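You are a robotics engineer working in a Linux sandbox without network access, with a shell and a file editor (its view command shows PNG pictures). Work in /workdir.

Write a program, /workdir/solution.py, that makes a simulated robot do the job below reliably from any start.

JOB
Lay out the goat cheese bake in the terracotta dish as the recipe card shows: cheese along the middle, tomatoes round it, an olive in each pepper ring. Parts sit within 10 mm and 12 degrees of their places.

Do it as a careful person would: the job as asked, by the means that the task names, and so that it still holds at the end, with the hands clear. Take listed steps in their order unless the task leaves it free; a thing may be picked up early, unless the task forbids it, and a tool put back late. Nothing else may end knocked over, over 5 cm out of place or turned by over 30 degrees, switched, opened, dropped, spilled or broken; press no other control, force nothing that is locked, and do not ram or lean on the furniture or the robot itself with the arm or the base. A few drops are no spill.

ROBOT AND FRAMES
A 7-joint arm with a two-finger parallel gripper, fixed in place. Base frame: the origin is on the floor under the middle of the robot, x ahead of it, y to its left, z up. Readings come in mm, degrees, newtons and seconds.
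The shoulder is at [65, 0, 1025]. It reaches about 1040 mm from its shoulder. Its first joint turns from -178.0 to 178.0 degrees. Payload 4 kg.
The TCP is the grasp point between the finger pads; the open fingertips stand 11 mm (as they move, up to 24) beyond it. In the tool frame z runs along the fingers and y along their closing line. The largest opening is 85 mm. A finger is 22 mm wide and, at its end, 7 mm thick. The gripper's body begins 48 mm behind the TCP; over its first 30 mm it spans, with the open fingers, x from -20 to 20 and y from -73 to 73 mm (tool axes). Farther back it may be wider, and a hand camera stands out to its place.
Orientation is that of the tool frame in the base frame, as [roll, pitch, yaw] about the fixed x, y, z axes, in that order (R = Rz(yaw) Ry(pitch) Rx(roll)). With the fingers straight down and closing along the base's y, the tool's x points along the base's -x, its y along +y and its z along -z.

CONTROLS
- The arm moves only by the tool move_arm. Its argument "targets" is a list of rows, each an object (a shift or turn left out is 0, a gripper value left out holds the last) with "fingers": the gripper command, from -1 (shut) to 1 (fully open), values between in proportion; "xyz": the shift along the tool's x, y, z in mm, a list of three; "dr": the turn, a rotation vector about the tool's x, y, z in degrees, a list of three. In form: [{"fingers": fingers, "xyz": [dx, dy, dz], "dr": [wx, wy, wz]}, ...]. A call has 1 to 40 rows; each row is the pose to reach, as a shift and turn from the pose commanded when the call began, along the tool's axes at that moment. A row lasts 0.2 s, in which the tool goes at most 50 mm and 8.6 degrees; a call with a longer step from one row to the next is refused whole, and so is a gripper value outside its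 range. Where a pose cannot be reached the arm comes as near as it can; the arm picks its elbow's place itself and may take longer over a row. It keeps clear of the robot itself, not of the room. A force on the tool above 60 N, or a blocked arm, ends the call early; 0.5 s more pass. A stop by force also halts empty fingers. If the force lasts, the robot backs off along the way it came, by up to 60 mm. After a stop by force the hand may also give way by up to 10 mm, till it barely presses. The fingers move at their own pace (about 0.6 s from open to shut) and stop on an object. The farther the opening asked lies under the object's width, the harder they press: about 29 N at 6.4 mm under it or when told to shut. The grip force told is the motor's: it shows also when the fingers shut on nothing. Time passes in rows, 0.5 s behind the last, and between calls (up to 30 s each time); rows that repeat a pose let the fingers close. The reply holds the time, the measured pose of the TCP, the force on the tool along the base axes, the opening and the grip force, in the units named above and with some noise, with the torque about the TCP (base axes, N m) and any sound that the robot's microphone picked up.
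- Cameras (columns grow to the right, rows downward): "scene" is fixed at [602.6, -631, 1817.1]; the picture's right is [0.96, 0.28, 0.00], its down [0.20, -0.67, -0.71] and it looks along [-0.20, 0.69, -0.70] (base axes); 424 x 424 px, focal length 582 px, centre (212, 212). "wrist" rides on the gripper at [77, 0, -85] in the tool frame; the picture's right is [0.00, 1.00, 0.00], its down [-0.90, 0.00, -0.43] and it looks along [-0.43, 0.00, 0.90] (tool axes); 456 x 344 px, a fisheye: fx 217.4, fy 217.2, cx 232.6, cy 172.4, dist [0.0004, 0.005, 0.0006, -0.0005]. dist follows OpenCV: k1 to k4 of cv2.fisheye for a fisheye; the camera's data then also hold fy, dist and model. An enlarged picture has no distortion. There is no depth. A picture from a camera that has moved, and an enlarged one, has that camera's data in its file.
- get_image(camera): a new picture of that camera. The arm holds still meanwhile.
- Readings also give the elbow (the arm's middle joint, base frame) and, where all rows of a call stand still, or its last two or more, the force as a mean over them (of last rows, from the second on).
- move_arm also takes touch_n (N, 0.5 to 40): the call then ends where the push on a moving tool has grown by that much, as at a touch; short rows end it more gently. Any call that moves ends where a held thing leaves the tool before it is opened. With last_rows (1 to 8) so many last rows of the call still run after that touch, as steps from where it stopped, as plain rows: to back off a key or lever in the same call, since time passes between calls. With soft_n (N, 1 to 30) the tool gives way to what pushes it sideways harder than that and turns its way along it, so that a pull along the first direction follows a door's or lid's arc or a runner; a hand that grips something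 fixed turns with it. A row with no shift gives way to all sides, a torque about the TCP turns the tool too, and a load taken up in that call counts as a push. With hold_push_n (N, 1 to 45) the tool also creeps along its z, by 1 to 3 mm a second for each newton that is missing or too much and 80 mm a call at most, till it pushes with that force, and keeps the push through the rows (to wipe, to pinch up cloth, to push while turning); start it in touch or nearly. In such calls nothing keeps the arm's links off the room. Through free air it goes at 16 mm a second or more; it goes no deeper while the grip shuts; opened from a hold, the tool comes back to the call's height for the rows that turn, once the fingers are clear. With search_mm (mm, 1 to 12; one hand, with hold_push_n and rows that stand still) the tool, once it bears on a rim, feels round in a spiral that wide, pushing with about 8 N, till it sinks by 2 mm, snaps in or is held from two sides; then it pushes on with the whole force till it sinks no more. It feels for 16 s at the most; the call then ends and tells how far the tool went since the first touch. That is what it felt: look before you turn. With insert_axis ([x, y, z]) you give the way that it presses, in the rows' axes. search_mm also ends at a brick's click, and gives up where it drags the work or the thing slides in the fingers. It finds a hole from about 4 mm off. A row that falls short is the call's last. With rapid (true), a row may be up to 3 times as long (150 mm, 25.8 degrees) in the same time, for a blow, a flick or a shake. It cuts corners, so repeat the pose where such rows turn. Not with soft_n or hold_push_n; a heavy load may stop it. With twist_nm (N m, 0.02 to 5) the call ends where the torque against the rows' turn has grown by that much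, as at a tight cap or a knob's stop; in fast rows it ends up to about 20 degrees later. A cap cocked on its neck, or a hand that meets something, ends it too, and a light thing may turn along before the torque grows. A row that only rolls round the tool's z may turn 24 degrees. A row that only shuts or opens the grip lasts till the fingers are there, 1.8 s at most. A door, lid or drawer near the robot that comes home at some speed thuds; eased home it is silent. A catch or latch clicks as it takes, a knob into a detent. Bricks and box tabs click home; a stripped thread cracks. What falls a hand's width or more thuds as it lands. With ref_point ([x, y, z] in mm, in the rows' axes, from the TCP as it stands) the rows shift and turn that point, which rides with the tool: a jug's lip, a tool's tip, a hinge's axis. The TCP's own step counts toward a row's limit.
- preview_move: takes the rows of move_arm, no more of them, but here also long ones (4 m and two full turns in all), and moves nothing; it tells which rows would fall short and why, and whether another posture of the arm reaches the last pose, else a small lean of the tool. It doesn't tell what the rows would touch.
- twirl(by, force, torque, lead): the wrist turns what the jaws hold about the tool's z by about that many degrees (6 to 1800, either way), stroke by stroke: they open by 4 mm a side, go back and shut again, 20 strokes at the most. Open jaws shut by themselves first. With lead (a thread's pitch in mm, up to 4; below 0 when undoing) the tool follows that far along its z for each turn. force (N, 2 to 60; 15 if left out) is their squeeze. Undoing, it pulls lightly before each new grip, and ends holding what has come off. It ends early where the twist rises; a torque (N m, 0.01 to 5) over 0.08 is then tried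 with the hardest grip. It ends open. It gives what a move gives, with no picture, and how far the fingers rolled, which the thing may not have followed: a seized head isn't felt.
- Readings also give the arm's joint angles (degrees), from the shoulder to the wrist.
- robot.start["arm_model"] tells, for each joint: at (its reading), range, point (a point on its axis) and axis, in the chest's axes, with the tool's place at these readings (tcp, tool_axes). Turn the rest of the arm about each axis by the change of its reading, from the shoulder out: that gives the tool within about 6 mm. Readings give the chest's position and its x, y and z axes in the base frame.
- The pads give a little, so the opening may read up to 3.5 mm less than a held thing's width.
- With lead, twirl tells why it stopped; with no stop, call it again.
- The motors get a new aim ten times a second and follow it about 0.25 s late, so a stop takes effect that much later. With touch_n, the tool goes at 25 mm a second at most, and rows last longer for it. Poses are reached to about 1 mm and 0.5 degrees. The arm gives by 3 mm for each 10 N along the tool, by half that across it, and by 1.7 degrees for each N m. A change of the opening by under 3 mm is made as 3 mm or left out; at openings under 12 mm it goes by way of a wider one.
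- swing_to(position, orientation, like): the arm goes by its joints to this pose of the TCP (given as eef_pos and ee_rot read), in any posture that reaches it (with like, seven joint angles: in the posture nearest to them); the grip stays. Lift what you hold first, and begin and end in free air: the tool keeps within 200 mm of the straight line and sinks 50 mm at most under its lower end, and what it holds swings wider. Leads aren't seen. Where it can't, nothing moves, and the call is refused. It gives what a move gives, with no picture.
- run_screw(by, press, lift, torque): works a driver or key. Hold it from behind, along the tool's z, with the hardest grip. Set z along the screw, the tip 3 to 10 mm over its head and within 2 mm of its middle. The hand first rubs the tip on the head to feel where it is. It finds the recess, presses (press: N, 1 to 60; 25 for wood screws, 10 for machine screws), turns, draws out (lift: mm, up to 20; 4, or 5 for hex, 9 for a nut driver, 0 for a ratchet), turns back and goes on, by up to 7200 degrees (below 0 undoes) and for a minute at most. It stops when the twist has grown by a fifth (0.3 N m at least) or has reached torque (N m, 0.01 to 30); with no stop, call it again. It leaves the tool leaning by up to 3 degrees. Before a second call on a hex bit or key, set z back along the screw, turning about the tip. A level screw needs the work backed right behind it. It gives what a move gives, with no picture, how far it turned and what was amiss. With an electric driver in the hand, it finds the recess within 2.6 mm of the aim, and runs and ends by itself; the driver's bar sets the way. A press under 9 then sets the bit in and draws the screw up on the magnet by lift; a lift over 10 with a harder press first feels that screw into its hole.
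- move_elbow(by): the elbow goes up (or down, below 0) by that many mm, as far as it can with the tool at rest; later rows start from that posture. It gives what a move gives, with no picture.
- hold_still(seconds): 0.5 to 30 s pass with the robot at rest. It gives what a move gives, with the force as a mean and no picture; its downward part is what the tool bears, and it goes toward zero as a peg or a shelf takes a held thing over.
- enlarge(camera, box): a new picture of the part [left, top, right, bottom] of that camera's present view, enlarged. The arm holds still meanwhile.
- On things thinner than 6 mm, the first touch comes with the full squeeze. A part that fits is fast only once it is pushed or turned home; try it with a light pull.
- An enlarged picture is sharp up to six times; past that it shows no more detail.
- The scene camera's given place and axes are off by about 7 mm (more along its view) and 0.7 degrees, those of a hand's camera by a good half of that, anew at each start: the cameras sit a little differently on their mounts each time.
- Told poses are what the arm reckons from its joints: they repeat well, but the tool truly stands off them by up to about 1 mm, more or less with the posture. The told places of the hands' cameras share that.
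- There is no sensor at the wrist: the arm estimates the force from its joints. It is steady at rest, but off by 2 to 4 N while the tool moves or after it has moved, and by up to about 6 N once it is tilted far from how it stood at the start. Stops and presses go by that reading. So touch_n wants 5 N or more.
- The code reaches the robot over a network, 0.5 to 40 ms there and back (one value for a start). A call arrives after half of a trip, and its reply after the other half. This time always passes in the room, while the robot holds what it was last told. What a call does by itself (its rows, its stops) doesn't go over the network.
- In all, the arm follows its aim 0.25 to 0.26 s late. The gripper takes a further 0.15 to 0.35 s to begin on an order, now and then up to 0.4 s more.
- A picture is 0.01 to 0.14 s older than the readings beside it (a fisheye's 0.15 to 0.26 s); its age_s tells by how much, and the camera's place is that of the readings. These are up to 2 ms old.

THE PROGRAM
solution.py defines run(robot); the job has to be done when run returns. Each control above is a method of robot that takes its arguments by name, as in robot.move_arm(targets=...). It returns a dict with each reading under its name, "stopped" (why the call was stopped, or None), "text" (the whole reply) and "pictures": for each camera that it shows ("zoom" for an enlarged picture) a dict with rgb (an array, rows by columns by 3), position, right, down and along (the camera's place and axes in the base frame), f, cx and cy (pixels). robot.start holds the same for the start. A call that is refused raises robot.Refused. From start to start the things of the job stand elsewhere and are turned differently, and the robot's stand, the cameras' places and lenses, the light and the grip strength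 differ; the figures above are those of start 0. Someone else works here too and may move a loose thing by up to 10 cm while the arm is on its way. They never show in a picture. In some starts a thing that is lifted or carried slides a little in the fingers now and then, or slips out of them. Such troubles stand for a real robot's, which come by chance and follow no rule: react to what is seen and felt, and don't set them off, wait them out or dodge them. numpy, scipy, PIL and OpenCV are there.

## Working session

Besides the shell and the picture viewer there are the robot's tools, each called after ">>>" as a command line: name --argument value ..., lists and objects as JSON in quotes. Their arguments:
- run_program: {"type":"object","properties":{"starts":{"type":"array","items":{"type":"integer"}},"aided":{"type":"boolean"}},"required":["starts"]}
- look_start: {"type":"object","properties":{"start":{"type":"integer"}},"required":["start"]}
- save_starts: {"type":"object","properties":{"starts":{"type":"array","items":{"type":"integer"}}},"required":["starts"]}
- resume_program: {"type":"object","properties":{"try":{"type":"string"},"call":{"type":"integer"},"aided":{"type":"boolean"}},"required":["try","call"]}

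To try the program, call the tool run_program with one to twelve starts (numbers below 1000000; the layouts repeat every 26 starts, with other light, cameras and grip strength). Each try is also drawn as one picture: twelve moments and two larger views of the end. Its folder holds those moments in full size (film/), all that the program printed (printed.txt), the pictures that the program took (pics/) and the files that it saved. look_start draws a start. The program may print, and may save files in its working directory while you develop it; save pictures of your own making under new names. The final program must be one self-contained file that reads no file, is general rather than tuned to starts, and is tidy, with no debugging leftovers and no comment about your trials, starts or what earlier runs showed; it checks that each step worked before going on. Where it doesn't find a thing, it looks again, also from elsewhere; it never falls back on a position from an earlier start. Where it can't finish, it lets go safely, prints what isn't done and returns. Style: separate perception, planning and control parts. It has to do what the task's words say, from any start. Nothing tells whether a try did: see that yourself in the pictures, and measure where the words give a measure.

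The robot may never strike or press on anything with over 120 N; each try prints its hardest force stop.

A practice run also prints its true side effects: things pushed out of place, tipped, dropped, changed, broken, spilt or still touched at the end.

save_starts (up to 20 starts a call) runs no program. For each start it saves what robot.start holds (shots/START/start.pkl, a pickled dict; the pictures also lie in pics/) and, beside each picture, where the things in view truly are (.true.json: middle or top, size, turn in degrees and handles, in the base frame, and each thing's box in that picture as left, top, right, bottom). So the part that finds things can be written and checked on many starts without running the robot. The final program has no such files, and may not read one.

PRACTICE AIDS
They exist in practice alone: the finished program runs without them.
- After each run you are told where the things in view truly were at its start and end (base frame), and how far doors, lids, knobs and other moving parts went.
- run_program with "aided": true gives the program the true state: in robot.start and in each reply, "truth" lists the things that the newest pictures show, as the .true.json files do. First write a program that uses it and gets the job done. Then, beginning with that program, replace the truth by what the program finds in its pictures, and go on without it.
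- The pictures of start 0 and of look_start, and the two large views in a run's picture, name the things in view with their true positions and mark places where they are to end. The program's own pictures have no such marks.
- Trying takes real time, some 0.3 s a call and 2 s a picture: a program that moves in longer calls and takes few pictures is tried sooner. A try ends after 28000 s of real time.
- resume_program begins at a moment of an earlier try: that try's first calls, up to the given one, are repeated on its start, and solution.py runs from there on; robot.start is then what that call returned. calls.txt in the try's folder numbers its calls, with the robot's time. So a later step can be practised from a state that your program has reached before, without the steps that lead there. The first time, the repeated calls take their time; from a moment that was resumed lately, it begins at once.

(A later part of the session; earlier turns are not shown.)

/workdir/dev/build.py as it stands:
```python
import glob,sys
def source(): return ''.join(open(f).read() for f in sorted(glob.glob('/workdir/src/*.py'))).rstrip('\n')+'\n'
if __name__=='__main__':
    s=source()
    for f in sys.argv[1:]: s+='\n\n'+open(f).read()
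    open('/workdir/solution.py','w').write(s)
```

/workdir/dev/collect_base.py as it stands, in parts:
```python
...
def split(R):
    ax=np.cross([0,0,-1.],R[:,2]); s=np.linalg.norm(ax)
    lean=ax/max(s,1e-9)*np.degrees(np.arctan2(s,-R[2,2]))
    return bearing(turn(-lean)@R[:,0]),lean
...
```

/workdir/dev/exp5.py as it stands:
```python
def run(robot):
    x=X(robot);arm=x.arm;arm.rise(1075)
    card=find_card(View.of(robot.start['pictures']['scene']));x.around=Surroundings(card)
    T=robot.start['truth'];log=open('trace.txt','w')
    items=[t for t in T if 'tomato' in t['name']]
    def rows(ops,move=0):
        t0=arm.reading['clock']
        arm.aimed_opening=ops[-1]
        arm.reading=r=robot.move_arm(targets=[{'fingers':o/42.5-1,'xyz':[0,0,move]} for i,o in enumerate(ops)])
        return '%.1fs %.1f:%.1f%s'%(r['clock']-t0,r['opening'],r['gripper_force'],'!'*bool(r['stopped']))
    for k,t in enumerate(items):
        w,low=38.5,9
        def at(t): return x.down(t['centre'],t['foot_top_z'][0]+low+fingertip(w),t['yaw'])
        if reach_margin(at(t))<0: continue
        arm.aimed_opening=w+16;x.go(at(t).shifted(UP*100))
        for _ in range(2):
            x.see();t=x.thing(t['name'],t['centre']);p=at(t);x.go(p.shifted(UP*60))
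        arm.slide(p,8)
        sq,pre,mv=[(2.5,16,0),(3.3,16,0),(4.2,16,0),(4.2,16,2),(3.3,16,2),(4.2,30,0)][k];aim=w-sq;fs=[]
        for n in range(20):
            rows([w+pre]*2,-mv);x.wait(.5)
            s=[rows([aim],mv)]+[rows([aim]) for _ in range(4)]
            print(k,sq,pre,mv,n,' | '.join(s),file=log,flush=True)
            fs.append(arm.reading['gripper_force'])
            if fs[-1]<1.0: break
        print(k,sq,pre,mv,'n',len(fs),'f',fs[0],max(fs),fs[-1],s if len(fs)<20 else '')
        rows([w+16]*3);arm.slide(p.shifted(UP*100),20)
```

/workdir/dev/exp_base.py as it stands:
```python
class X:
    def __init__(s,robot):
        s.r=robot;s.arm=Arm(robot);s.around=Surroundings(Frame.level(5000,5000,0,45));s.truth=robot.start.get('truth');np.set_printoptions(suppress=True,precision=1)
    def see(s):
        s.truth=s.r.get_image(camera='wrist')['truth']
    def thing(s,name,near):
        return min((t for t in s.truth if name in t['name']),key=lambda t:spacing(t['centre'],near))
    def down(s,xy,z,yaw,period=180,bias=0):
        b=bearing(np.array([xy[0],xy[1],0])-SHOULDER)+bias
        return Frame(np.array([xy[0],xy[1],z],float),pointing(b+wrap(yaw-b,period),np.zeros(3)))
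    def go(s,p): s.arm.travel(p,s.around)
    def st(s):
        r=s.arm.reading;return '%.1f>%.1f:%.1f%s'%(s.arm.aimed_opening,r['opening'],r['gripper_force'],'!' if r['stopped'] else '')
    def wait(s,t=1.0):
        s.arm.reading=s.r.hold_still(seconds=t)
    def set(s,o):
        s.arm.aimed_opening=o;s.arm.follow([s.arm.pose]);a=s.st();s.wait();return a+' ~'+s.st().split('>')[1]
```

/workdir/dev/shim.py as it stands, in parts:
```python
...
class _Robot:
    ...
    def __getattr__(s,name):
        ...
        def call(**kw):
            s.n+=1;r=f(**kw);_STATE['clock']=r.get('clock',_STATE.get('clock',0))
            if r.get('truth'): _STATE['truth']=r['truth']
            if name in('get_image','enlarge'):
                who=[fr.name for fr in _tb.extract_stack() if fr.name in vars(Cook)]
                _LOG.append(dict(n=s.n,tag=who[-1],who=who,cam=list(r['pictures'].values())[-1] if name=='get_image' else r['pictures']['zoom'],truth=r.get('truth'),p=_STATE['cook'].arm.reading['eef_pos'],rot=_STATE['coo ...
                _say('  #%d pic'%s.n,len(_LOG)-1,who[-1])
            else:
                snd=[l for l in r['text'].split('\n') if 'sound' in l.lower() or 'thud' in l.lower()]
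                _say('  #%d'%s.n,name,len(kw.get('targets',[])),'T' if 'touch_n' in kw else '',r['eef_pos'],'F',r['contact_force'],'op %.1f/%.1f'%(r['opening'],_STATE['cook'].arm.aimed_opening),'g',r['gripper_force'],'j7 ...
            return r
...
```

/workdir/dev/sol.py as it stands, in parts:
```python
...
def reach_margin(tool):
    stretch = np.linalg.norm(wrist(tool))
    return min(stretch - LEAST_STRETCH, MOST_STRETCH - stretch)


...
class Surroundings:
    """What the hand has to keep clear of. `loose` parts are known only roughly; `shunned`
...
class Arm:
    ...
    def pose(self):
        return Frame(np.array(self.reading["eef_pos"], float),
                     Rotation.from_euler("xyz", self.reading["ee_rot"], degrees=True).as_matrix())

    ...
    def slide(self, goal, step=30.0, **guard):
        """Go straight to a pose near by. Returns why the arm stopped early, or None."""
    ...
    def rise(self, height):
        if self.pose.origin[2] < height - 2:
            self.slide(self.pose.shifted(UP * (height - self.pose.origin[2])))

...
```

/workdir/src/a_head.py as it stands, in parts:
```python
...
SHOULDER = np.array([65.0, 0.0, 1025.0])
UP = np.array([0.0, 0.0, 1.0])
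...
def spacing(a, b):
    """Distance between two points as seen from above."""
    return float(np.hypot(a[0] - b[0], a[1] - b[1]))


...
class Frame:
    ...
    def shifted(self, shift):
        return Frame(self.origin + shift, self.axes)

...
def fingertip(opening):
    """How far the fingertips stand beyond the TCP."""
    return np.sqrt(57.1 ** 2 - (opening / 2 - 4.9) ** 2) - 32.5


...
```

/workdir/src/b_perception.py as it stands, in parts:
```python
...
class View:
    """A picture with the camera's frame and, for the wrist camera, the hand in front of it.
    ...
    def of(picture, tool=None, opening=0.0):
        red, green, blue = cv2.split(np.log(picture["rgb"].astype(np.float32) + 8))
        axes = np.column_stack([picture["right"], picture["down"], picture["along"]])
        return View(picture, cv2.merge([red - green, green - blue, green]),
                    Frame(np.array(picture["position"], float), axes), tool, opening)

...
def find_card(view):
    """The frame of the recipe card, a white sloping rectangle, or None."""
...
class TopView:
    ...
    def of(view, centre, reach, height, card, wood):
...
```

```bash
cd /workdir && cat > dev/exp6.py <<'E'
def run(robot):
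    x=X(robot);arm=x.arm;arm.rise(1075)
    card=find_card(View.of(robot.start['pictures']['scene']));x.around=Surroundings(card)
    T=robot.start['truth'];log=open('trace.txt','w')
    def rows(ops,move=0):
        t0=arm.reading['clock']
        arm.aimed_opening=ops[-1]
        arm.reading=r=robot.move_arm(targets=[{'fingers':o/42.5-1,'xyz':[0,0,move]} for i,o in enumerate(ops)])
        return '%.1fs %.1f:%.1f%s'%(r['clock']-t0,r['opening'],r['gripper_force'],'!'*bool(r['stopped']))
    for aim in (15,50,0):
        out=[]
        for n in range(8):
            rows([85]*3,-8);out.append(rows([aim],8));out[-1]+=' '+rows([aim]).split()[1]
        print('free',aim,' | '.join(out),file=log)
    items=[t for t in T if 'tomato' in t['name']][1:4:2]+[min((t for t in T if 'cheese' in t['name'] and t['tilt']<2),key=lambda t:abs(spacing(t['centre'],SHOULDER)-450))]
    for k,t in enumerate(items):
        w,low,sq=(38.5,9,4.2) if k<2 else (48,5,2.8)
        def at(t): return x.down(t['centre'],t['foot_top_z'][0]+low+fingertip(w),t['yaw'])
        arm.aimed_opening=w+16;x.go(at(t).shifted(UP*100))
        for _ in range(2):
            x.see();t=x.thing(t['name'],t['centre']);p=at(t);x.go(p.shifted(UP*60))
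        arm.slide(p,8);aim=w-sq
        for n in range(10):
            rows([w+16]*2);x.wait(.5)
            s=[rows([aim])]+[rows([aim]) for _ in range(3)]
            print(k,n,' | '.join(s).replace('0.7s ',''),file=log,flush=True)
            if arm.reading['gripper_force']<1.0: break
        rows([w+16]*3);arm.slide(p.shifted(UP*100),20)
E
python3 dev/build.py dev/exp_base.py dev/exp6.py
```

```text
(no output)
```

>>> run_program --starts '[15,18,0]' --aided true

```text
start 15: the program ran to its end; ended at 229 s after 213 calls; force stops 0; side effects: bake tomato broken; bake tomato broken; picture: runs/019_start15/film.png
truly, at the start (base frame, mm): terracotta dish middle [410.0, 368.0, 762.0], turned -40.0 degrees; plum tomato middle [94.0, 617.0, 760.0], turned 38.0 degrees; plum tomato middle [146.0, 544.0, 760.0], turned 45.0 degrees; plum tomato middle [164.0, 666.0, 760.0], turned 42.0 degrees; plum tomato middle [216.0, 593.0, 760.0], turned 29.0 degrees; plum tomato middle [233.0, 715.0, 760.0], turned 30.0 degrees; plum tomato middle [285.0, 642.0, 760.0], turned 44.0 degrees; goat cheese round middle [359.0, 145.0, 750.0], turned -34.0 degrees; pepper ring middle [655.0, 194.0, 757.0], turned 106.0 degrees; black olive middle [620.0, 150.0, 760.0], turned -101.0 degrees; goat cheese round middle [533.0, 94.0, 762.0], turned -153.0 degrees; pepper ring middle [263.0, 211.0, 745.0], turned 123.0 degrees; black olive middle [430.0, 91.0, 748.0], turned 116.0 degrees; goat cheese round middle [740.0, 184.0, 750.0], turned 14.0 degrees; pepper ring middle [666.0, -60.0, 757.0], turned -160.0 degrees; black olive middle [795.0, 2.0, 749.0], turned 47.0 degrees
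truly, at the end (base frame, mm): terracotta dish middle [410.0, 368.0, 762.0], turned -40.0 degrees; plum tomato middle [94.0, 617.0, 760.0], turned 38.0 degrees; plum tomato middle [146.0, 543.0, 760.0], turned 45.0 degrees; plum tomato middle [164.0, 666.0, 760.0], turned 42.0 degrees; plum tomato middle [216.0, 592.0, 760.0], turned 29.0 degrees; plum tomato middle [233.0, 715.0, 760.0], turned 30.0 degrees; plum tomato middle [285.0, 642.0, 760.0], turned 44.0 degrees; goat cheese round middle [359.0, 145.0, 750.0], turned -34.0 degrees; pepper ring middle [655.0, 194.0, 757.0], turned 106.0 degrees; black olive middle [620.0, 150.0, 760.0], turned -101.0 degrees; goat cheese round middle [513.0, 28.0, 762.0], turned -153.0 degrees; pepper ring middle [263.0, 211.0, 745.0], turned 123.0 degrees; black olive middle [430.0, 91.0, 748.0], turned 116.0 degrees; goat cheese round middle [740.0, 184.0, 750.0], turned 14.0 degrees; pepper ring middle [666.0, -60.0, 757.0], turned -160.0 degrees; black olive middle [795.0, 2.0, 749.0], turned 47.0 degrees

start 18: the program ran to its end; ended at 287 s after 279 calls; force stops 0; side effects: none; picture: runs/019_start18/film.png
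truly, at the start (base frame, mm): terracotta dish middle [356.0, 357.0, 762.0], turned -45.0 degrees; plum tomato middle [19.0, 515.0, 760.0], turned 46.0 degrees; plum tomato middle [80.0, 449.0, 760.0], turned 52.0 degrees; plum tomato middle [81.0, 573.0, 760.0], turned 49.0 degrees; plum tomato middle [142.0, 506.0, 760.0], turned 36.0 degrees; plum tomato middle [144.0, 630.0, 760.0], turned 38.0 degrees; plum tomato middle [205.0, 564.0, 760.0], turned 52.0 degrees; goat cheese round middle [277.0, 197.0, 750.0], turned 134.0 degrees; pepper ring middle [741.0, 93.0, 754.0], turned -153.0 degrees; black olive middle [579.0, 339.0, 748.0], turned -24.0 degrees; goat cheese round middle [701.0, -9.0, 750.0], turned 57.0 degrees; pepper ring middle [653.0, -107.0, 745.0], turned 160.0 degrees; black olive middle [621.0, 129.0, 760.0], turned 21.0 degrees; goat cheese round middle [570.0, 264.0, 762.0], turned -45.0 degrees; pepper ring middle [519.0, -78.0, 745.0], turned 179.0 degrees; black olive middle [656.0, 284.0, 748.0], turned -69.0 degrees
truly, at the end (base frame, mm): terracotta dish middle [356.0, 357.0, 762.0], turned -45.0 degrees; plum tomato middle [19.0, 515.0, 760.0], turned 46.0 degrees; plum tomato middle [79.0, 449.0, 760.0], turned 52.0 degrees; plum tomato middle [81.0, 573.0, 760.0], turned 49.0 degrees; plum tomato middle [143.0, 506.0, 760.0], turned 36.0 degrees; plum tomato middle [144.0, 630.0, 760.0], turned 38.0 degrees; plum tomato middle [205.0, 564.0, 760.0], turned 52.0 degrees; goat cheese round middle [277.0, 197.0, 750.0], turned 134.0 degrees; pepper ring middle [741.0, 93.0, 754.0], turned -153.0 degrees; black olive middle [579.0, 339.0, 748.0], turned -24.0 degrees; goat cheese round middle [701.0, -9.0, 750.0], turned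 57.0 degrees; pepper ring middle [653.0, -107.0, 745.0], turned 160.0 degrees; black olive middle [621.0, 129.0, 760.0], turned 21.0 degrees; goat cheese round middle [570.0, 264.0, 762.0], turned -45.0 degrees; pepper ring middle [519.0, -78.0, 745.0], turned 179.0 degrees; black olive middle [656.0, 284.0, 748.0], turned -69.0 degrees

start 0: the program ran to its end; ended at 287 s after 279 calls; force stops 0; side effects: none; picture: runs/019_start0/film.png
truly, at the start (base frame, mm): terracotta dish middle [320.0, 467.0, 762.0], turned -2.0 degrees; plum tomato middle [-31.0, 642.0, 760.0], turned 48.0 degrees; plum tomato middle [33.0, 578.0, 760.0], turned 54.0 degrees; plum tomato middle [30.0, 702.0, 760.0], turned 51.0 degrees; plum tomato middle [93.0, 638.0, 760.0], turned 38.0 degrees; plum tomato middle [90.0, 762.0, 760.0], turned 40.0 degrees; plum tomato middle [153.0, 698.0, 760.0], turned 54.0 degrees; goat cheese round middle [662.0, 278.0, 750.0], turned 77.0 degrees; pepper ring middle [656.0, 55.0, 745.0], turned 20.0 degrees; black olive middle [571.0, 33.0, 748.0], turned -62.0 degrees; goat cheese round middle [233.0, 198.0, 750.0], turned 47.0 degrees; pepper ring middle [300.0, 151.0, 745.0], turned -64.0 degrees; black olive middle [403.0, 34.0, 748.0], turned 169.0 degrees; goat cheese round middle [450.0, 93.0, 762.0], turned -122.0 degrees; pepper ring middle [400.0, 161.0, 757.0], turned -20.0 degrees; black olive middle [539.0, 345.0, 749.0], turned -11.0 degrees
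truly, at the end (base frame, mm): terracotta dish middle [320.0, 467.0, 762.0], turned -2.0 degrees; plum tomato middle [-31.0, 642.0, 760.0], turned 48.0 degrees; plum tomato middle [33.0, 578.0, 760.0], turned 54.0 degrees; plum tomato middle [30.0, 702.0, 760.0], turned 51.0 degrees; plum tomato middle [93.0, 638.0, 760.0], turned 38.0 degrees; goat cheese round middle [662.0, 278.0, 750.0], turned 77.0 degrees; pepper ring middle [656.0, 55.0, 745.0], turned 20.0 degrees; black olive middle [571.0, 33.0, 748.0], turned -62.0 degrees; goat cheese round middle [233.0, 198.0, 750.0], turned 47.0 degrees; pepper ring middle [300.0, 151.0, 745.0], turned -64.0 degrees; black olive middle [403.0, 34.0, 748.0], turned 169.0 degrees; goat cheese round middle [449.0, 93.0, 762.0], turned -122.0 degrees; pepper ring middle [400.0, 161.0, 757.0], turned -20.0 degrees; black olive middle [539.0, 345.0, 749.0], turned -11.0 degrees; prep board middle [502.0, 177.0, 746.0], turned -45.0 degrees
```

```bash
cd /workdir && for s in 15 18 0; do echo == $s; cat runs/019_start$s/trace.txt; done
```

```text
== 15
free 15 1.4s 15.2:0.1 15.2:0.0 | 1.2s 14.8:0.1 14.8:0.1 | 1.2s 14.8:0.1 14.8:0.0 | 1.4s 15.2:0.0 15.2:0.2 | 1.3s 14.4:0.1 14.4:0.0 | 1.2s 14.8:0.0 14.8:0.1 | 1.2s 14.4:0.1 14.4:0.0 | 1.2s 15.6:0.0 15.6:0.1
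free 50 1.2s 50.4:0.1 50.4:0.0 | 1.2s 50.4:0.0 50.4:0.1 | 1.2s 50.4:0.1 50.4:0.2 | 1.2s 50.4:0.2 50.4:0.0 | 1.2s 50.4:0.1 50.4:0.0 | 1.2s 50.4:0.1 50.4:0.1 | 1.2s 50.4:0.0 50.4:0.1 | 1.2s 50.4:0.1 50.4:0.0
free 0 1.4s 34.0:2.5 0.0:30.4 | 1.2s 0.0:30.6 0.0:30.3 | 1.8s 0.0:30.5 0.0:30.7 | 1.2s 0.0:27.3 0.0:27.9 | 1.5s 0.0:10.2 0.0:29.8 | 1.2s 0.0:28.2 0.0:28.4 | 1.2s 0.0:30.7 0.0:30.5 | 1.2s 0.0:28.0 0.0:27.6
0 0 1.1s 36.5:5.5 | 36.5:5.7 | 36.5:5.7 | 36.5:5.8
0 1 1.1s 35.9:13.3 | 1.2s 36.5:8.3 | 36.5:8.8 | 36.5:8.6
0 2 2.4s 35.1:5.3! | 35.1:5.6 | 35.1:5.0 | 35.1:5.0
0 3 1.3s 35.1:5.1 | 35.1:5.4 | 35.1:5.0 | 35.1:4.8
0 4 1.3s 35.1:5.6 | 35.1:5.5 | 0.6s 35.1:6.2 | 0.8s 35.1:5.8
0 5 1.1s 35.1:5.6 | 35.1:5.4 | 35.1:5.7 | 35.1:5.3
0 6 1.3s 35.1:5.6 | 35.1:5.0 | 35.1:5.2 | 35.1:4.5
0 7 1.9s 37.2:0.0! | 34.8:0.7 | 34.8:0.7 | 34.8:0.8
1 0 2.3s 36.5:0.1! | 34.8:0.3 | 34.8:0.4 | 34.8:0.2
2 0 1.3s 47.7:9.0 | 47.7:9.2 | 47.7:9.3 | 47.7:9.0
2 1 1.3s 47.7:9.2 | 47.7:8.1 | 47.7:8.6 | 47.7:8.4
2 2 1.3s 47.7:8.7 | 47.7:9.4 | 47.7:9.5 | 47.7:9.3
2 3 1.4s 47.7:8.8 | 0.6s 47.7:8.7 | 0.8s 47.7:8.7 | 47.7:9.1
2 4 1.1s 47.7:9.0 | 47.7:9.2 | 47.7:8.8 | 47.7:8.2
2 5 1.3s 47.7:9.0 | 47.7:8.5 | 47.7:9.2 | 47.7:8.9
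2 6 1.3s 47.7:9.2 | 47.7:8.4 | 47.7:8.9 | 47.7:8.9
2 7 1.3s 47.7:8.8 | 47.7:8.5 | 47.7:8.1 | 47.7:8.2
2 8 1.3s 47.7:9.0 | 47.7:8.7 | 47.7:9.1 | 47.7:8.2
2 9 1.3s 47.7:9.0 | 47.7:9.0 | 47.7:8.5 | 47.7:9.0
== 18
free 15 1.3s 14.7:0.1 14.7:0.1 | 1.2s 14.7:0.0 14.7:0.0 | 1.4s 15.0:0.2 15.0:0.1 | 1.2s 14.7:0.1 14.7:0.2 | 1.2s 14.7:0.0 14.7:0.1 | 1.4s 15.0:0.0 15.0:0.0 | 1.5s 14.7:0.1 14.7:0.0 | 1.2s 14.7:0.1 14.7:0.2
free 50 1.2s 49.7:0.1 49.7:0.1 | 1.2s 50.4:0.0 50.4:0.1 | 1.2s 50.4:0.1 50.4:0.0 | 1.2s 50.4:0.0 50.4:0.0 | 1.3s 50.4:0.1 50.4:0.1 | 1.2s 50.4:0.0 50.4:0.0 | 1.2s 50.4:0.0 50.4:0.1 | 1.3s 50.4:0.1 50.4:0.0
free 0 1.2s 0.0:20.1 0.0:19.8 | 1.2s 0.0:20.0 0.0:20.3 | 1.4s 0.0:20.4 0.0:20.4 | 1.2s 0.0:19.9 0.0:20.2 | 2.0s 0.0:20.3 0.0:20.7 | 1.2s 0.0:20.6 0.0:20.3 | 1.4s 0.0:4.1 0.0:19.2 | 1.3s 0.0:20.0 0.0:21.0
0 0 1.8s 36.8:6.2 | 36.8:6.0 | 36.8:7.2 | 36.8:6.8
0 1 1.3s 36.8:6.5 | 36.8:6.0 | 36.8:6.7 | 36.8:6.6
0 2 1.1s 36.8:5.8 | 36.8:6.2 | 36.8:5.9 | 36.8:5.6
0 3 1.1s 36.8:6.5 | 36.8:6.5 | 0.8s 36.8:6.5 | 36.8:6.2
0 4 1.6s 36.8:5.9 | 36.8:6.2 | 0.8s 36.8:6.2 | 36.8:6.3
0 5 1.1s 36.8:6.5 | 36.8:6.1 | 36.8:6.1 | 36.8:6.1
0 6 1.6s 36.8:6.6 | 36.8:6.3 | 36.8:6.5 | 36.8:6.4
0 7 1.1s 36.8:6.2 | 36.8:5.8 | 36.8:6.1 | 36.8:6.2
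0 8 1.1s 36.8:6.9 | 36.8:6.8 | 36.8:5.6 | 0.8s 36.8:6.0
0 9 1.1s 36.8:6.1 | 36.8:5.5 | 36.8:6.4 | 36.8:6.3
1 0 1.1s 36.4:5.9 | 36.4:6.3 | 36.4:6.0 | 36.4:5.8
1 1 1.3s 36.8:5.4 | 36.8:5.6 | 0.8s 36.8:6.0 | 36.8:5.3
1 2 1.1s 36.8:6.4 | 36.8:6.6 | 36.8:6.1 | 36.8:6.3
1 3 1.1s 36.8:6.0 | 0.8s 36.8:5.1 | 36.8:5.9 | 36.8:6.1
1 4 1.3s 36.8:6.1 | 36.8:6.0 | 36.8:6.1 | 36.8:6.0
1 5 1.6s 36.8:6.4 | 36.8:6.7 | 36.8:6.0 | 36.8:6.0
1 6 1.1s 36.4:5.5 | 36.4:5.7 | 36.4:6.2 | 36.4:5.5
1 7 1.3s 36.8:7.3 | 36.8:7.1 | 0.8s 36.8:7.9 | 36.8:7.5
1 8 1.1s 36.4:6.8 | 36.8:6.5 | 36.8:6.3 | 36.8:7.2
1 9 1.7s 36.8:6.2 | 36.8:6.1 | 36.8:6.1 | 36.8:6.4
2 0 1.1s 47.6:5.6 | 47.6:5.2 | 47.6:5.3 | 47.6:6.1
2 1 1.1s 47.6:5.4 | 47.6:4.8 | 47.6:5.2 | 47.6:4.5
2 2 1.1s 47.6:6.7 | 0.8s 47.6:6.5 | 47.6:6.9 | 47.6:6.1
2 3 1.1s 47.6:4.9 | 47.6:5.3 | 47.6:5.0 | 47.6:5.0
2 4 1.2s 47.6:5.2 | 47.6:5.3 | 47.6:5.3 | 47.6:4.8
2 5 1.1s 47.6:6.3 | 47.6:7.1 | 47.6:6.3 | 47.6:6.8
2 6 1.1s 47.6:4.8 | 47.6:4.9 | 47.6:5.2 | 47.6:5.3
2 7 1.1s 47.6:4.6 | 0.8s 47.6:5.1 | 47.6:4.5 | 47.6:4.6
2 8 1.1s 47.6:4.9 | 47.6:4.3 | 47.6:4.8 | 47.6:4.7
2 9 1.2s 47.6:6.4 | 47.6:6.7 | 47.6:7.2 | 47.6:6.3
== 0
free 15 1.2s 14.8:0.0 14.8:0.0 | 1.2s 14.4:0.0 14.4:0.0 | 1.6s 15.1:0.0 15.1:0.0 | 1.3s 15.1:0.1 15.1:0.0 | 1.2s 15.1:0.0 15.1:0.1 | 1.2s 14.8:0.1 14.8:0.1 | 1.2s 14.4:0.0 14.4:0.1 | 1.2s 14.4:0.2 14.4:0.0
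free 50 1.2s 50.4:0.0 50.4:0.0 | 1.2s 50.4:0.0 50.4:0.0 | 1.2s 50.4:0.0 50.4:0.0 | 1.2s 50.4:0.1 50.4:0.1 | 1.3s 50.4:0.0 50.4:0.1 | 1.3s 50.4:0.0 50.4:0.1 | 1.2s 50.4:0.0 50.4:0.1 | 1.2s 50.4:0.1 50.4:0.0
free 0 1.2s 0.0:22.2 0.0:22.5 | 1.3s 0.0:21.2 0.0:21.1 | 1.2s 0.0:23.3 0.0:22.8 | 2.0s 0.0:23.7 0.0:23.7 | 1.2s 0.0:23.4 0.0:23.4 | 1.2s 0.0:23.2 0.0:23.3 | 1.4s 0.0:23.3 0.0:23.9 | 1.2s 0.0:23.3 0.0:23.7
0 0 1.1s 36.8:5.9 | 36.8:5.5 | 36.8:6.0 | 36.8:5.3
0 1 1.7s 36.8:7.0 | 36.8:7.3 | 36.8:8.1 | 36.8:7.6
0 2 1.2s 36.8:7.2 | 36.8:7.4 | 0.6s 36.8:6.8 | 0.8s 36.8:7.5
0 3 1.1s 36.8:7.0 | 36.8:7.3 | 36.8:6.8 | 36.8:7.2
0 4 1.1s 36.8:7.0 | 36.8:7.9 | 36.8:7.5 | 36.8:7.7
0 5 1.1s 36.8:6.0 | 36.8:6.1 | 36.8:5.9 | 36.8:6.0
0 6 1.3s 36.8:7.3 | 36.8:6.7 | 36.8:6.9 | 36.8:7.0
0 7 1.1s 36.8:6.0 | 37.2:6.0 | 37.2:6.2 | 37.2:6.2
0 8 1.1s 36.8:7.6 | 36.8:7.2 | 36.8:7.3 | 36.8:7.7
0 9 1.1s 36.8:6.1 | 36.8:6.5 | 36.8:6.1 | 36.8:7.0
1 0 1.3s 36.4:6.8 | 36.8:6.9 | 0.8s 36.8:6.5 | 0.6s 36.8:7.0
1 1 1.3s 36.8:7.5 | 36.8:7.8 | 36.8:6.8 | 36.8:6.8
1 2 1.3s 36.8:6.8 | 36.8:6.8 | 36.8:6.6 | 36.8:7.2
1 3 1.8s 36.8:6.4 | 0.8s 36.8:7.3 | 0.6s 36.8:6.2 | 0.8s 36.8:6.7
1 4 1.1s 36.8:5.9 | 36.8:5.9 | 36.8:6.1 | 36.8:5.9
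1 5 1.1s 36.8:5.3 | 36.8:6.0 | 36.8:5.6 | 36.8:5.4
1 6 1.1s 36.8:5.7 | 36.8:5.8 | 36.8:5.7 | 36.8:5.6
1 7 1.3s 36.8:5.7 | 36.8:5.6 | 36.8:5.3 | 36.8:5.2
1 8 1.1s 36.8:5.5 | 36.8:5.9 | 36.8:5.3 | 36.8:6.0
1 9 1.2s 36.8:6.9 | 0.6s 36.8:7.0 | 36.8:6.6 | 0.8s 36.8:6.9
2 0 1.3s 47.5:7.1 | 47.5:7.1 | 47.5:7.6 | 47.5:7.5
2 1 1.1s 47.5:7.0 | 47.5:6.4 | 47.5:5.8 | 47.5:6.2
2 2 1.1s 47.5:6.2 | 47.5:5.7 | 47.5:6.2 | 47.5:5.8
2 3 1.1s 47.5:6.1 | 47.5:5.6 | 47.5:5.8 | 47.5:5.6
2 4 1.1s 47.5:5.6 | 47.5:5.8 | 47.5:5.9 | 47.5:5.3
2 5 1.1s 47.5:5.6 | 47.5:5.6 | 47.5:5.7 | 47.5:5.9
2 6 1.1s 47.5:5.7 | 47.5:6.1 | 47.5:4.8 | 47.5:5.6
2 7 1.1s 47.5:5.4 | 0.8s 47.5:5.8 | 0.6s 47.5:5.8 | 47.5:5.9
2 8 1.1s 47.5:5.9 | 47.5:5.0 | 47.5:5.7 | 47.5:5.9
2 9 0.9s 47.5:5.2 | 47.5:5.5 | 47.5:5.7 | 47.5:5.3
```

```bash
cd /workdir && cat > dev/exp5.py <<'E'
def run(robot):
    x=X(robot);arm=x.arm;arm.rise(1075)
    card=find_card(View.of(robot.start['pictures']['scene']));x.around=Surroundings(card)
    T=robot.start['truth'];log=open('trace.txt','w')
    items=[t for t in T if 'tomato' in t['name']]
    def rows(ops,move=0):
        t0=arm.reading['clock']
        arm.aimed_opening=ops[-1]
        arm.reading=r=robot.move_arm(targets=[{'fingers':o/42.5-1,'xyz':[0,0,move]} for i,o in enumerate(ops)])
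        return '%.1fs %.1f:%.1f%s'%(r['clock']-t0,r['opening'],r['gripper_force'],'!'*bool(r['stopped']))
    for k,t in enumerate(items):
        w,low=38.5,9
        def at(t): return x.down(t['centre'],t['foot_top_z'][0]+low+fingertip(w),t['yaw'])
        if reach_margin(at(t))<0: continue
        arm.aimed_opening=w+16;x.go(at(t).shifted(UP*100))
        for _ in range(2):
            x.see();t=x.thing(t['name'],t['centre']);p=at(t);x.go(p.shifted(UP*60))
        if k!=5: arm.slide(p,8)
        for n in range(14):
            rows([w+16]*2);x.wait(.5);s=[]
            if k==0: aim=38.0-.25*(n//2)*2
            if k==1: aim=36.8
            if k==2: s=[rows([38.2]*3)];aim=35.1
            if k==3: s=[rows([37.5]*3)];aim=34.4
            if k==5:
                aim=37.0-.25*n;rows([aim]*3);arm.slide(p.shifted(UP*16),10);arm.slide(p,2);s=['Fz%.0f z%.1f'%(arm.reading['contact_force'][2],arm.pose.origin[2]-p.origin[2])]
            s+=[rows([aim]) for _ in range(3)]
            print(k,n,aim,' | '.join(s).replace('0.7s ',''),file=log,flush=True)
            if k==5: rows([w+16]*2);arm.slide(p.shifted(UP*40),10)
            elif arm.reading['gripper_force']<1.2 and aim<36.9: break
        rows([w+16]*3);arm.slide(p.shifted(UP*100),20)
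E
python3 dev/build.py dev/exp_base.py dev/exp5.py
```

```text
(no output)
```

>>> run_program --starts '[15]' --aided true

```text
start 15: the program ran to its end; ended at 317 s after 258 calls; force stops 0; side effects: bake tomato broken; bake tomato broken; bake tomato broken; bake tomato broken; picture: runs/020_start15/film.png
truly, at the start (base frame, mm): terracotta dish middle [410.0, 368.0, 762.0], turned -40.0 degrees; plum tomato middle [94.0, 617.0, 760.0], turned 38.0 degrees; plum tomato middle [146.0, 544.0, 760.0], turned 45.0 degrees; plum tomato middle [164.0, 666.0, 760.0], turned 42.0 degrees; plum tomato middle [216.0, 593.0, 760.0], turned 29.0 degrees; plum tomato middle [233.0, 715.0, 760.0], turned 30.0 degrees; plum tomato middle [285.0, 642.0, 760.0], turned 44.0 degrees; goat cheese round middle [359.0, 145.0, 750.0], turned -34.0 degrees; pepper ring middle [655.0, 194.0, 757.0], turned 106.0 degrees; black olive middle [620.0, 150.0, 760.0], turned -101.0 degrees; goat cheese round middle [533.0, 94.0, 762.0], turned -153.0 degrees; pepper ring middle [263.0, 211.0, 745.0], turned 123.0 degrees; black olive middle [430.0, 91.0, 748.0], turned 116.0 degrees; goat cheese round middle [740.0, 184.0, 750.0], turned 14.0 degrees; pepper ring middle [666.0, -60.0, 757.0], turned -160.0 degrees; black olive middle [795.0, 2.0, 749.0], turned 47.0 degrees
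truly, at the end (base frame, mm): terracotta dish middle [410.0, 368.0, 762.0], turned -40.0 degrees; plum tomato middle [94.0, 617.0, 760.0], turned 38.0 degrees; plum tomato middle [146.0, 544.0, 760.0], turned 45.0 degrees; plum tomato middle [164.0, 666.0, 760.0], turned 42.0 degrees; plum tomato middle [215.0, 593.0, 760.0], turned 29.0 degrees; plum tomato middle [233.0, 715.0, 760.0], turned 30.0 degrees; plum tomato middle [264.0, 666.0, 760.0], turned 45.0 degrees; goat cheese round middle [359.0, 145.0, 750.0], turned -34.0 degrees; pepper ring middle [655.0, 194.0, 757.0], turned 106.0 degrees; black olive middle [620.0, 150.0, 760.0], turned -101.0 degrees; goat cheese round middle [533.0, 94.0, 762.0], turned -153.0 degrees; pepper ring middle [263.0, 211.0, 745.0], turned 123.0 degrees; black olive middle [430.0, 91.0, 748.0], turned 116.0 degrees; goat cheese round middle [740.0, 184.0, 750.0], turned 14.0 degrees; pepper ring middle [666.0, -60.0, 757.0], turned -160.0 degrees; black olive middle [795.0, 2.0, 749.0], turned 47.0 degrees
```

```bash
cd /workdir && cat runs/020_start15/trace.txt
```

```text
0 0 38.0 1.1s 38.4:0.8 | 38.4:0.3 | 38.4:0.0
0 1 38.0 1.1s 38.4:0.1 | 38.4:0.3 | 38.4:0.7
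0 2 37.5 1.1s 38.0:1.9 | 38.0:1.0 | 38.0:1.0
0 3 37.5 1.1s 38.0:0.6 | 38.0:0.8 | 38.0:1.1
0 4 37.0 1.1s 37.6:1.1 | 38.0:1.6 | 38.0:1.5
0 5 37.0 1.9s 37.2:0.0! | 0.6s 37.2:0.0 | 0.8s 37.2:0.0
0 6 36.5 1.2s 35.9:0.2 | 35.9:0.1 | 35.9:0.0
1 0 36.8 1.8s 39.1:0.2! | 1.2s 36.5:0.3 | 36.5:0.4
2 0 35.1 1.3s 38.4:0.1 | 1.2s 33.2:0.1 | 0.5s 34.8:0.2! | 35.1:0.1
3 0 34.4 1.5s 38.0:1.2 | 1.7s 36.9:6.2 | 36.9:6.2 | 36.9:6.5
3 1 34.4 1.5s 38.0:0.3 | 1.8s 36.5:6.0 | 36.5:6.5 | 36.5:6.4
3 2 34.4 1.5s 38.0:0.4 | 1.8s 33.2:29.8 | 0.5s 36.9:0.1! | 1.2s 34.8:2.1
3 3 34.4 1.5s 37.6:0.1 | 1.2s 35.1:1.7 | 35.1:1.8 | 35.1:1.6
3 4 34.4 1.6s 38.0:0.1 | 1.2s 35.1:1.3 | 35.1:1.2 | 35.1:0.9
5 0 37.0 Fz3 z0.9 | 37.6:2.0 | 37.6:1.9 | 37.6:1.4
5 1 36.75 Fz3 z1.5 | 37.6:2.1 | 37.6:2.3 | 37.6:2.3
5 2 36.5 Fz4 z2.9 | 37.2:2.0 | 37.2:2.0 | 37.2:2.1
5 3 36.25 Fz3 z2.1 | 37.2:2.1 | 37.6:1.2 | 37.6:1.4
5 4 36.0 Fz4 z2.4 | 37.2:2.0 | 37.2:2.4 | 37.2:2.2
5 5 35.75 Fz6 z4.2 | 36.9:2.5 | 36.9:2.0 | 0.8s 36.9:1.9
5 6 35.5 Fz8 z4.9 | 36.5:2.3 | 36.5:2.1 | 36.5:2.8
5 7 35.25 Fz6 z5.2 | 35.9:2.6 | 35.9:2.7 | 35.9:2.8
5 8 35.0 Fz-0 z-0.1 | 36.9:4.9 | 36.9:5.0 | 36.9:5.5
5 9 34.75 Fz8 z5.4 | 34.8:0.5! | 34.8:1.3 | 34.8:1.3
5 10 34.5 Fz0 z0.7 | 35.1:0.4 | 35.1:1.0 | 35.1:1.1
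5 11 34.25 Fz3 z1.6 | 0.8s 34.8:1.9 | 34.8:1.5 | 34.8:1.7
5 12 34.0 Fz2 z1.0 | 34.8:1.1 | 34.8:1.1 | 34.8:0.9
5 13 33.75 Fz2 z2.0 | 34.4:1.7 | 34.4:1.9 | 34.4:2.6
```

```bash
cd /workdir && python3 - <<'E'
s=open('dev/exp5.py').read()
a=s.index("        if k!=5: arm.slide(p,8)");b=s.index("        rows([w+16]*3);arm.slide(p.shifted(UP*100)")
s=s[:a]+"""        arm.slide(p,8);aim=[33.7,33.1,32.5,31.7,0,30.8][k]
        for n in range(12):
            rows([w+16]*2);x.wait(.5)
            s=[rows([aim]) for _ in range(3)]
            print(k,n,aim,' | '.join(s).replace('0.7s ',''),file=log,flush=True)
            if n and abs(arm.opening-first)>1.2: break
            if n==0: first=arm.opening
"""+s[b:]
open('dev/exp5.py','w').write(s)
E
python3 dev/build.py dev/exp_base.py dev/exp5.py
```

```text
(no output)
```

>>> run_program --starts '[15]' --aided true

```text
start 15: the program ran to its end; ended at 381 s after 343 calls; force stops 0; side effects: none; picture: runs/021_start15/film.png
truly, at the start (base frame, mm): terracotta dish middle [410.0, 368.0, 762.0], turned -40.0 degrees; plum tomato middle [94.0, 617.0, 760.0], turned 38.0 degrees; plum tomato middle [146.0, 544.0, 760.0], turned 45.0 degrees; plum tomato middle [164.0, 666.0, 760.0], turned 42.0 degrees; plum tomato middle [216.0, 593.0, 760.0], turned 29.0 degrees; plum tomato middle [233.0, 715.0, 760.0], turned 30.0 degrees; plum tomato middle [285.0, 642.0, 760.0], turned 44.0 degrees; goat cheese round middle [359.0, 145.0, 750.0], turned -34.0 degrees; pepper ring middle [655.0, 194.0, 757.0], turned 106.0 degrees; black olive middle [620.0, 150.0, 760.0], turned -101.0 degrees; goat cheese round middle [533.0, 94.0, 762.0], turned -153.0 degrees; pepper ring middle [263.0, 211.0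, 745.0], turned 123.0 degrees; black olive middle [430.0, 91.0, 748.0], turned 116.0 degrees; goat cheese round middle [740.0, 184.0, 750.0], turned 14.0 degrees; pepper ring middle [666.0, -60.0, 757.0], turned -160.0 degrees; black olive middle [795.0, 2.0, 749.0], turned 47.0 degrees
truly, at the end (base frame, mm): terracotta dish middle [410.0, 368.0, 762.0], turned -40.0 degrees; plum tomato middle [94.0, 617.0, 760.0], turned 38.0 degrees; plum tomato middle [146.0, 544.0, 760.0], turned 45.0 degrees; plum tomato middle [164.0, 666.0, 760.0], turned 42.0 degrees; plum tomato middle [216.0, 593.0, 760.0], turned 29.0 degrees; plum tomato middle [233.0, 715.0, 760.0], turned 30.0 degrees; plum tomato middle [285.0, 642.0, 760.0], turned 44.0 degrees; goat cheese round middle [359.0, 145.0, 750.0], turned -34.0 degrees; pepper ring middle [655.0, 194.0, 757.0], turned 106.0 degrees; black olive middle [620.0, 150.0, 760.0], turned -101.0 degrees; goat cheese round middle [533.0, 94.0, 762.0], turned -153.0 degrees; pepper ring middle [263.0, 211.0, 745.0], turned 123.0 degrees; black olive middle [430.0, 91.0, 748.0], turned 116.0 degrees; goat cheese round middle [740.0, 184.0, 750.0], turned 14.0 degrees; pepper ring middle [666.0, -60.0, 757.0], turned -160.0 degrees; black olive middle [795.0, 2.0, 749.0], turned 47.0 degrees
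```

```bash
cd /workdir && cat runs/021_start15/trace.txt
```

```text
0 0 33.7 2.0s 35.9:9.1 | 35.9:9.4 | 35.9:9.7
0 1 33.7 1.7s 35.9:8.5 | 35.9:8.4 | 35.9:8.9
0 2 33.7 1.9s 35.9:8.4 | 35.9:8.6 | 35.9:9.2
0 3 33.7 1.1s 35.5:13.9 | 1.2s 35.9:8.3 | 35.9:8.8
0 4 33.7 1.1s 35.5:13.6 | 1.2s 35.9:8.6 | 35.9:8.4
0 5 33.7 1.8s 35.9:8.3 | 35.9:7.9 | 35.9:8.7
0 6 33.7 1.5s 35.5:9.6 | 35.9:9.1 | 35.9:9.5
0 7 33.7 1.3s 35.5:9.1 | 35.5:9.6 | 35.5:9.2
0 8 33.7 1.1s 35.5:9.5 | 35.5:9.8 | 35.5:9.3
0 9 33.7 1.3s 35.5:8.7 | 35.9:9.4 | 35.9:9.0
0 10 33.7 1.8s 35.9:8.2 | 35.9:7.8 | 35.9:8.5
0 11 33.7 1.9s 35.5:8.9 | 35.5:8.3 | 35.5:8.0
1 0 33.1 1.6s 35.9:13.0 | 35.9:13.3 | 35.9:13.5
1 1 33.1 1.8s 35.9:11.9 | 35.9:11.9 | 35.9:12.2
1 2 33.1 1.1s 35.5:16.5 | 1.2s 35.9:10.8 | 35.9:11.6
1 3 33.1 2.1s 35.9:10.6 | 35.9:10.7 | 35.9:10.8
1 4 33.1 1.1s 35.9:13.8 | 1.2s 35.9:11.7 | 35.9:11.9
1 5 33.1 1.9s 35.9:13.4 | 35.9:12.9 | 35.9:12.9
1 6 33.1 1.1s 35.9:10.2 | 35.9:10.4 | 35.9:10.2
1 7 33.1 1.1s 35.5:17.3 | 1.2s 35.9:10.0 | 35.9:10.6
1 8 33.1 1.8s 35.9:9.9 | 35.9:9.6 | 0.6s 35.9:10.1
1 9 33.1 1.7s 35.9:10.5 | 35.9:10.7 | 35.9:9.7
1 10 33.1 1.8s 35.9:11.9 | 35.9:12.2 | 35.9:11.9
1 11 33.1 1.6s 35.9:10.2 | 35.9:10.2 | 35.9:10.1
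2 0 32.5 1.8s 35.1:10.6 | 35.1:11.2 | 35.1:10.6
2 1 32.5 1.8s 35.5:10.8 | 35.5:11.1 | 35.5:11.0
2 2 32.5 1.9s 35.1:9.2 | 35.1:9.7 | 35.1:9.5
2 3 32.5 1.1s 35.1:9.8 | 35.1:9.9 | 35.1:9.9
2 4 32.5 2.1s 35.1:10.0 | 35.1:10.2 | 35.1:9.8
2 5 32.5 1.8s 35.1:10.2 | 35.1:10.0 | 0.8s 35.1:10.5
2 6 32.5 1.9s 35.1:10.2 | 35.1:10.1 | 35.1:10.1
2 7 32.5 1.1s 35.1:10.5 | 35.1:10.5 | 35.1:10.0
2 8 32.5 1.1s 35.1:10.1 | 35.1:9.4 | 35.1:9.9
2 9 32.5 1.1s 35.1:10.4 | 35.1:9.9 | 35.1:10.0
2 10 32.5 1.6s 35.1:9.8 | 35.1:10.1 | 35.1:10.6
2 11 32.5 1.7s 35.1:9.9 | 35.1:10.7 | 35.1:10.2
3 0 31.7 1.6s 34.8:14.5 | 34.8:14.7 | 34.8:15.2
3 1 31.7 1.1s 34.0:15.6 | 1.2s 34.4:10.1 | 34.4:9.6
3 2 31.7 1.8s 34.4:10.2 | 34.4:10.2 | 34.4:10.1
3 3 31.7 1.7s 34.4:9.7 | 34.4:10.2 | 0.8s 34.4:9.4
3 4 31.7 1.8s 34.4:10.4 | 34.4:10.1 | 34.4:10.1
3 5 31.7 1.7s 34.4:10.5 | 34.4:10.9 | 34.4:9.7
3 6 31.7 1.7s 34.4:10.2 | 34.4:10.1 | 34.4:10.3
3 7 31.7 1.8s 34.4:10.0 | 34.4:9.8 | 34.4:10.1
3 8 31.7 1.8s 34.4:9.8 | 34.4:10.4 | 34.4:9.5
3 9 31.7 1.8s 34.4:10.0 | 34.4:9.8 | 34.4:10.1
3 10 31.7 1.8s 34.4:10.4 | 34.4:10.1 | 34.4:10.0
3 11 31.7 1.7s 34.0:10.5 | 34.0:9.7 | 34.0:9.4
5 0 30.8 2.0s 34.0:13.2 | 34.0:13.1 | 34.0:13.2
5 1 30.8 1.3s 34.0:14.3 | 34.0:13.7 | 34.0:13.6
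5 2 30.8 1.9s 34.0:12.6 | 34.0:12.7 | 34.0:12.9
5 3 30.8 1.9s 34.0:12.1 | 34.0:12.2 | 34.0:11.6
5 4 30.8 1.9s 34.0:12.1 | 34.0:11.7 | 0.8s 34.0:13.1
5 5 30.8 1.5s 34.0:13.7 | 34.0:14.1 | 34.0:14.2
5 6 30.8 1.6s 34.0:13.4 | 34.0:13.2 | 34.0:13.5
5 7 30.8 1.1s 33.6:15.1 | 1.2s 34.0:12.2 | 34.0:12.7
5 8 30.8 2.0s 34.0:13.1 | 34.0:12.8 | 34.0:12.2
5 9 30.8 1.1s 33.6:13.9 | 33.6:13.2 | 33.6:13.3
5 10 30.8 1.9s 33.6:13.4 | 33.6:12.6 | 33.6:13.3
5 11 30.8 1.8s 33.6:13.0 | 33.6:13.0 | 33.6:13.2
```

```bash
cd /workdir && cat > dev/exp7.py <<'E'
def run(robot):
    x=X(robot);arm=x.arm;arm.rise(1075)
    card=find_card(View.of(robot.start['pictures']['scene']));x.around=Surroundings(card)
    T=robot.start['truth'];log=open('trace.txt','w')
    def rows(ops,move=0):
        t0=arm.reading['clock']
        arm.aimed_opening=ops[-1]
        arm.reading=r=robot.move_arm(targets=[{'fingers':o/42.5-1,'xyz':[0,0,move]} for i,o in enumerate(ops)])
        return '%.1fs %.1f:%.1f%s'%(r['clock']-t0,r['opening'],r['gripper_force'],'!'*bool(r['stopped']))
    jobs=[]
    for name,w,low,turned,aims in (('olive',17.6,3,0,(14,13.2,12.4)),('ring',41,2,0,(36.8,36,35.2)),('cheese',48,5,0,(44.6,43.8)),('tomato',63,9,90,(58,57.3,56.6,55.5))):
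        jobs+=[(t,w,low,turned,aim) for t,aim in zip([t for t in T if name in t['name'] and t['tilt']<9],aims)]
    for t,w,low,turned,aim in jobs:
        def at(t): return x.down(t['centre'],t['foot_top_z'][0]+low+fingertip(w),t['yaw']+turned)
        if reach_margin(at(t))<0: continue
        pre=w+(8 if turned else 14)
        arm.aimed_opening=pre;x.go(at(t).shifted(UP*100))
        for _ in range(2):
            x.see();t=x.thing(t['name'],t['centre']);p=at(t);x.go(p.shifted(UP*60))
        arm.slide(p,8,touch_n=8);out=[]
        for n in range(10):
            rows([pre]*2);x.wait(.5)
            s=[rows([aim]) for _ in range(3)]
            if s[0].split()[1][:4]==s[2].split()[1][:4] and s[1][0]=='0' and '!' not in ''.join(s): out.append(s[0][:4]+s[2][4:])
            else: out.append('['+' '.join(s).replace('0.7s ','')+']')
            if n and abs(arm.opening-first)>1.5: break
            if n==0: first=arm.opening
        out.append('tighter '+rows([aim-1]*4)+' '+rows([aim-1]*4)+' looser '+rows([aim+.5]*4)+' '+rows([aim+.5]*4))
        print(t['name'][-6:],aim,' '.join(out).replace('s ',' '),file=log,flush=True)
        rows([pre]*3);arm.slide(p.shifted(UP*100),20)
E
python3 dev/build.py dev/exp_base.py dev/exp7.py
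```

```text
(no output)
```

>>> run_program --starts '[15,7]' --aided true

```text
start 15: the program ran to its end; ended at 648 s after 578 calls; force stops 0; side effects: bake tomato broken; bake tomato broken; bake tomato broken; bake tomato broken; picture: runs/022_start15/film.png
truly, at the start (base frame, mm): terracotta dish middle [410.0, 368.0, 762.0], turned -40.0 degrees; plum tomato middle [94.0, 617.0, 760.0], turned 38.0 degrees; plum tomato middle [146.0, 544.0, 760.0], turned 45.0 degrees; plum tomato middle [164.0, 666.0, 760.0], turned 42.0 degrees; plum tomato middle [216.0, 593.0, 760.0], turned 29.0 degrees; plum tomato middle [233.0, 715.0, 760.0], turned 30.0 degrees; plum tomato middle [285.0, 642.0, 760.0], turned 44.0 degrees; goat cheese round middle [359.0, 145.0, 750.0], turned -34.0 degrees; pepper ring middle [655.0, 194.0, 757.0], turned 106.0 degrees; black olive middle [620.0, 150.0, 760.0], turned -101.0 degrees; goat cheese round middle [533.0, 94.0, 762.0], turned -153.0 degrees; pepper ring middle [263.0, 211.0, 745.0], turned 123.0 degrees; black olive middle [430.0, 91.0, 748.0], turned 116.0 degrees; goat cheese round middle [740.0, 184.0, 750.0], turned 14.0 degrees; pepper ring middle [666.0, -60.0, 757.0], turned -160.0 degrees; black olive middle [795.0, 2.0, 749.0], turned 47.0 degrees
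truly, at the end (base frame, mm): terracotta dish middle [410.0, 368.0, 762.0], turned -40.0 degrees; plum tomato middle [94.0, 617.0, 760.0], turned 38.0 degrees; plum tomato middle [146.0, 544.0, 760.0], turned 45.0 degrees; plum tomato middle [164.0, 667.0, 760.0], turned 42.0 degrees; plum tomato middle [216.0, 594.0, 760.0], turned 29.0 degrees; plum tomato middle [233.0, 715.0, 760.0], turned 30.0 degrees; plum tomato middle [285.0, 642.0, 760.0], turned 44.0 degrees; goat cheese round middle [358.0, 145.0, 750.0], turned -35.0 degrees; pepper ring middle [656.0, 194.0, 757.0], turned 106.0 degrees; black olive middle [578.0, 95.0, 760.0], turned -104.0 degrees; goat cheese round middle [531.0, 95.0, 762.0], turned -152.0 degrees; pepper ring middle [263.0, 211.0, 745.0], turned 123.0 degrees; black olive middle [430.0, 91.0, 748.0], turned 115.0 degrees; goat cheese round middle [740.0, 184.0, 750.0], turned 14.0 degrees; pepper ring middle [667.0, -60.0, 757.0], turned -160.0 degrees; black olive middle [795.0, 2.0, 749.0], turned 47.0 degrees

start 7: the program ran to its end; ended at 739 s after 678 calls; force stops 0; side effects: none; picture: runs/022_start7/film.png
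truly, at the start (base frame, mm): terracotta dish middle [337.0, 441.0, 762.0], turned -123.0 degrees; plum tomato middle [9.0, 649.0, 760.0], turned 40.0 degrees; plum tomato middle [64.0, 577.0, 760.0], turned 47.0 degrees; plum tomato middle [77.0, 700.0, 760.0], turned 44.0 degrees; plum tomato middle [132.0, 628.0, 760.0], turned 30.0 degrees; plum tomato middle [145.0, 751.0, 760.0], turned 32.0 degrees; plum tomato middle [199.0, 680.0, 760.0], turned 46.0 degrees; goat cheese round middle [430.0, 79.0, 750.0], turned 87.0 degrees; pepper ring middle [467.0, 240.0, 757.0], turned 146.0 degrees; black olive middle [552.0, 25.0, 748.0], turned -32.0 degrees; goat cheese round middle [652.0, 321.0, 756.0], turned 129.0 degrees; pepper ring middle [577.0, 113.0, 757.0], turned 62.0 degrees; black olive middle [670.0, 153.0, 749.0], turned 8.0 degrees; goat cheese round middle [585.0, 409.0, 750.0], turned 14.0 degrees; pepper ring middle [663.0, 236.0, 757.0], turned -154.0 degrees; black olive middle [483.0, 344.0, 748.0], turned -73.0 degrees
truly, at the end (base frame, mm): terracotta dish middle [337.0, 441.0, 762.0], turned -123.0 degrees; plum tomato middle [7.0, 650.0, 760.0], turned 40.0 degrees; plum tomato middle [63.0, 578.0, 760.0], turned 47.0 degrees; plum tomato middle [77.0, 701.0, 760.0], turned 44.0 degrees; plum tomato middle [132.0, 630.0, 760.0], turned 31.0 degrees; plum tomato middle [145.0, 752.0, 760.0], turned 32.0 degrees; plum tomato middle [199.0, 680.0, 760.0], turned 46.0 degrees; goat cheese round middle [653.0, 322.0, 756.0], turned 128.0 degrees; goat cheese round middle [584.0, 409.0, 750.0], turned 14.0 degrees; pepper ring middle [605.0, 262.0, 757.0], turned -154.0 degrees; draining tray middle [104.0, 664.0, 747.0], turned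 -53.0 degrees; emptied tomato tin middle [276.0, 983.0, 799.0], turned 35.0 degrees
```

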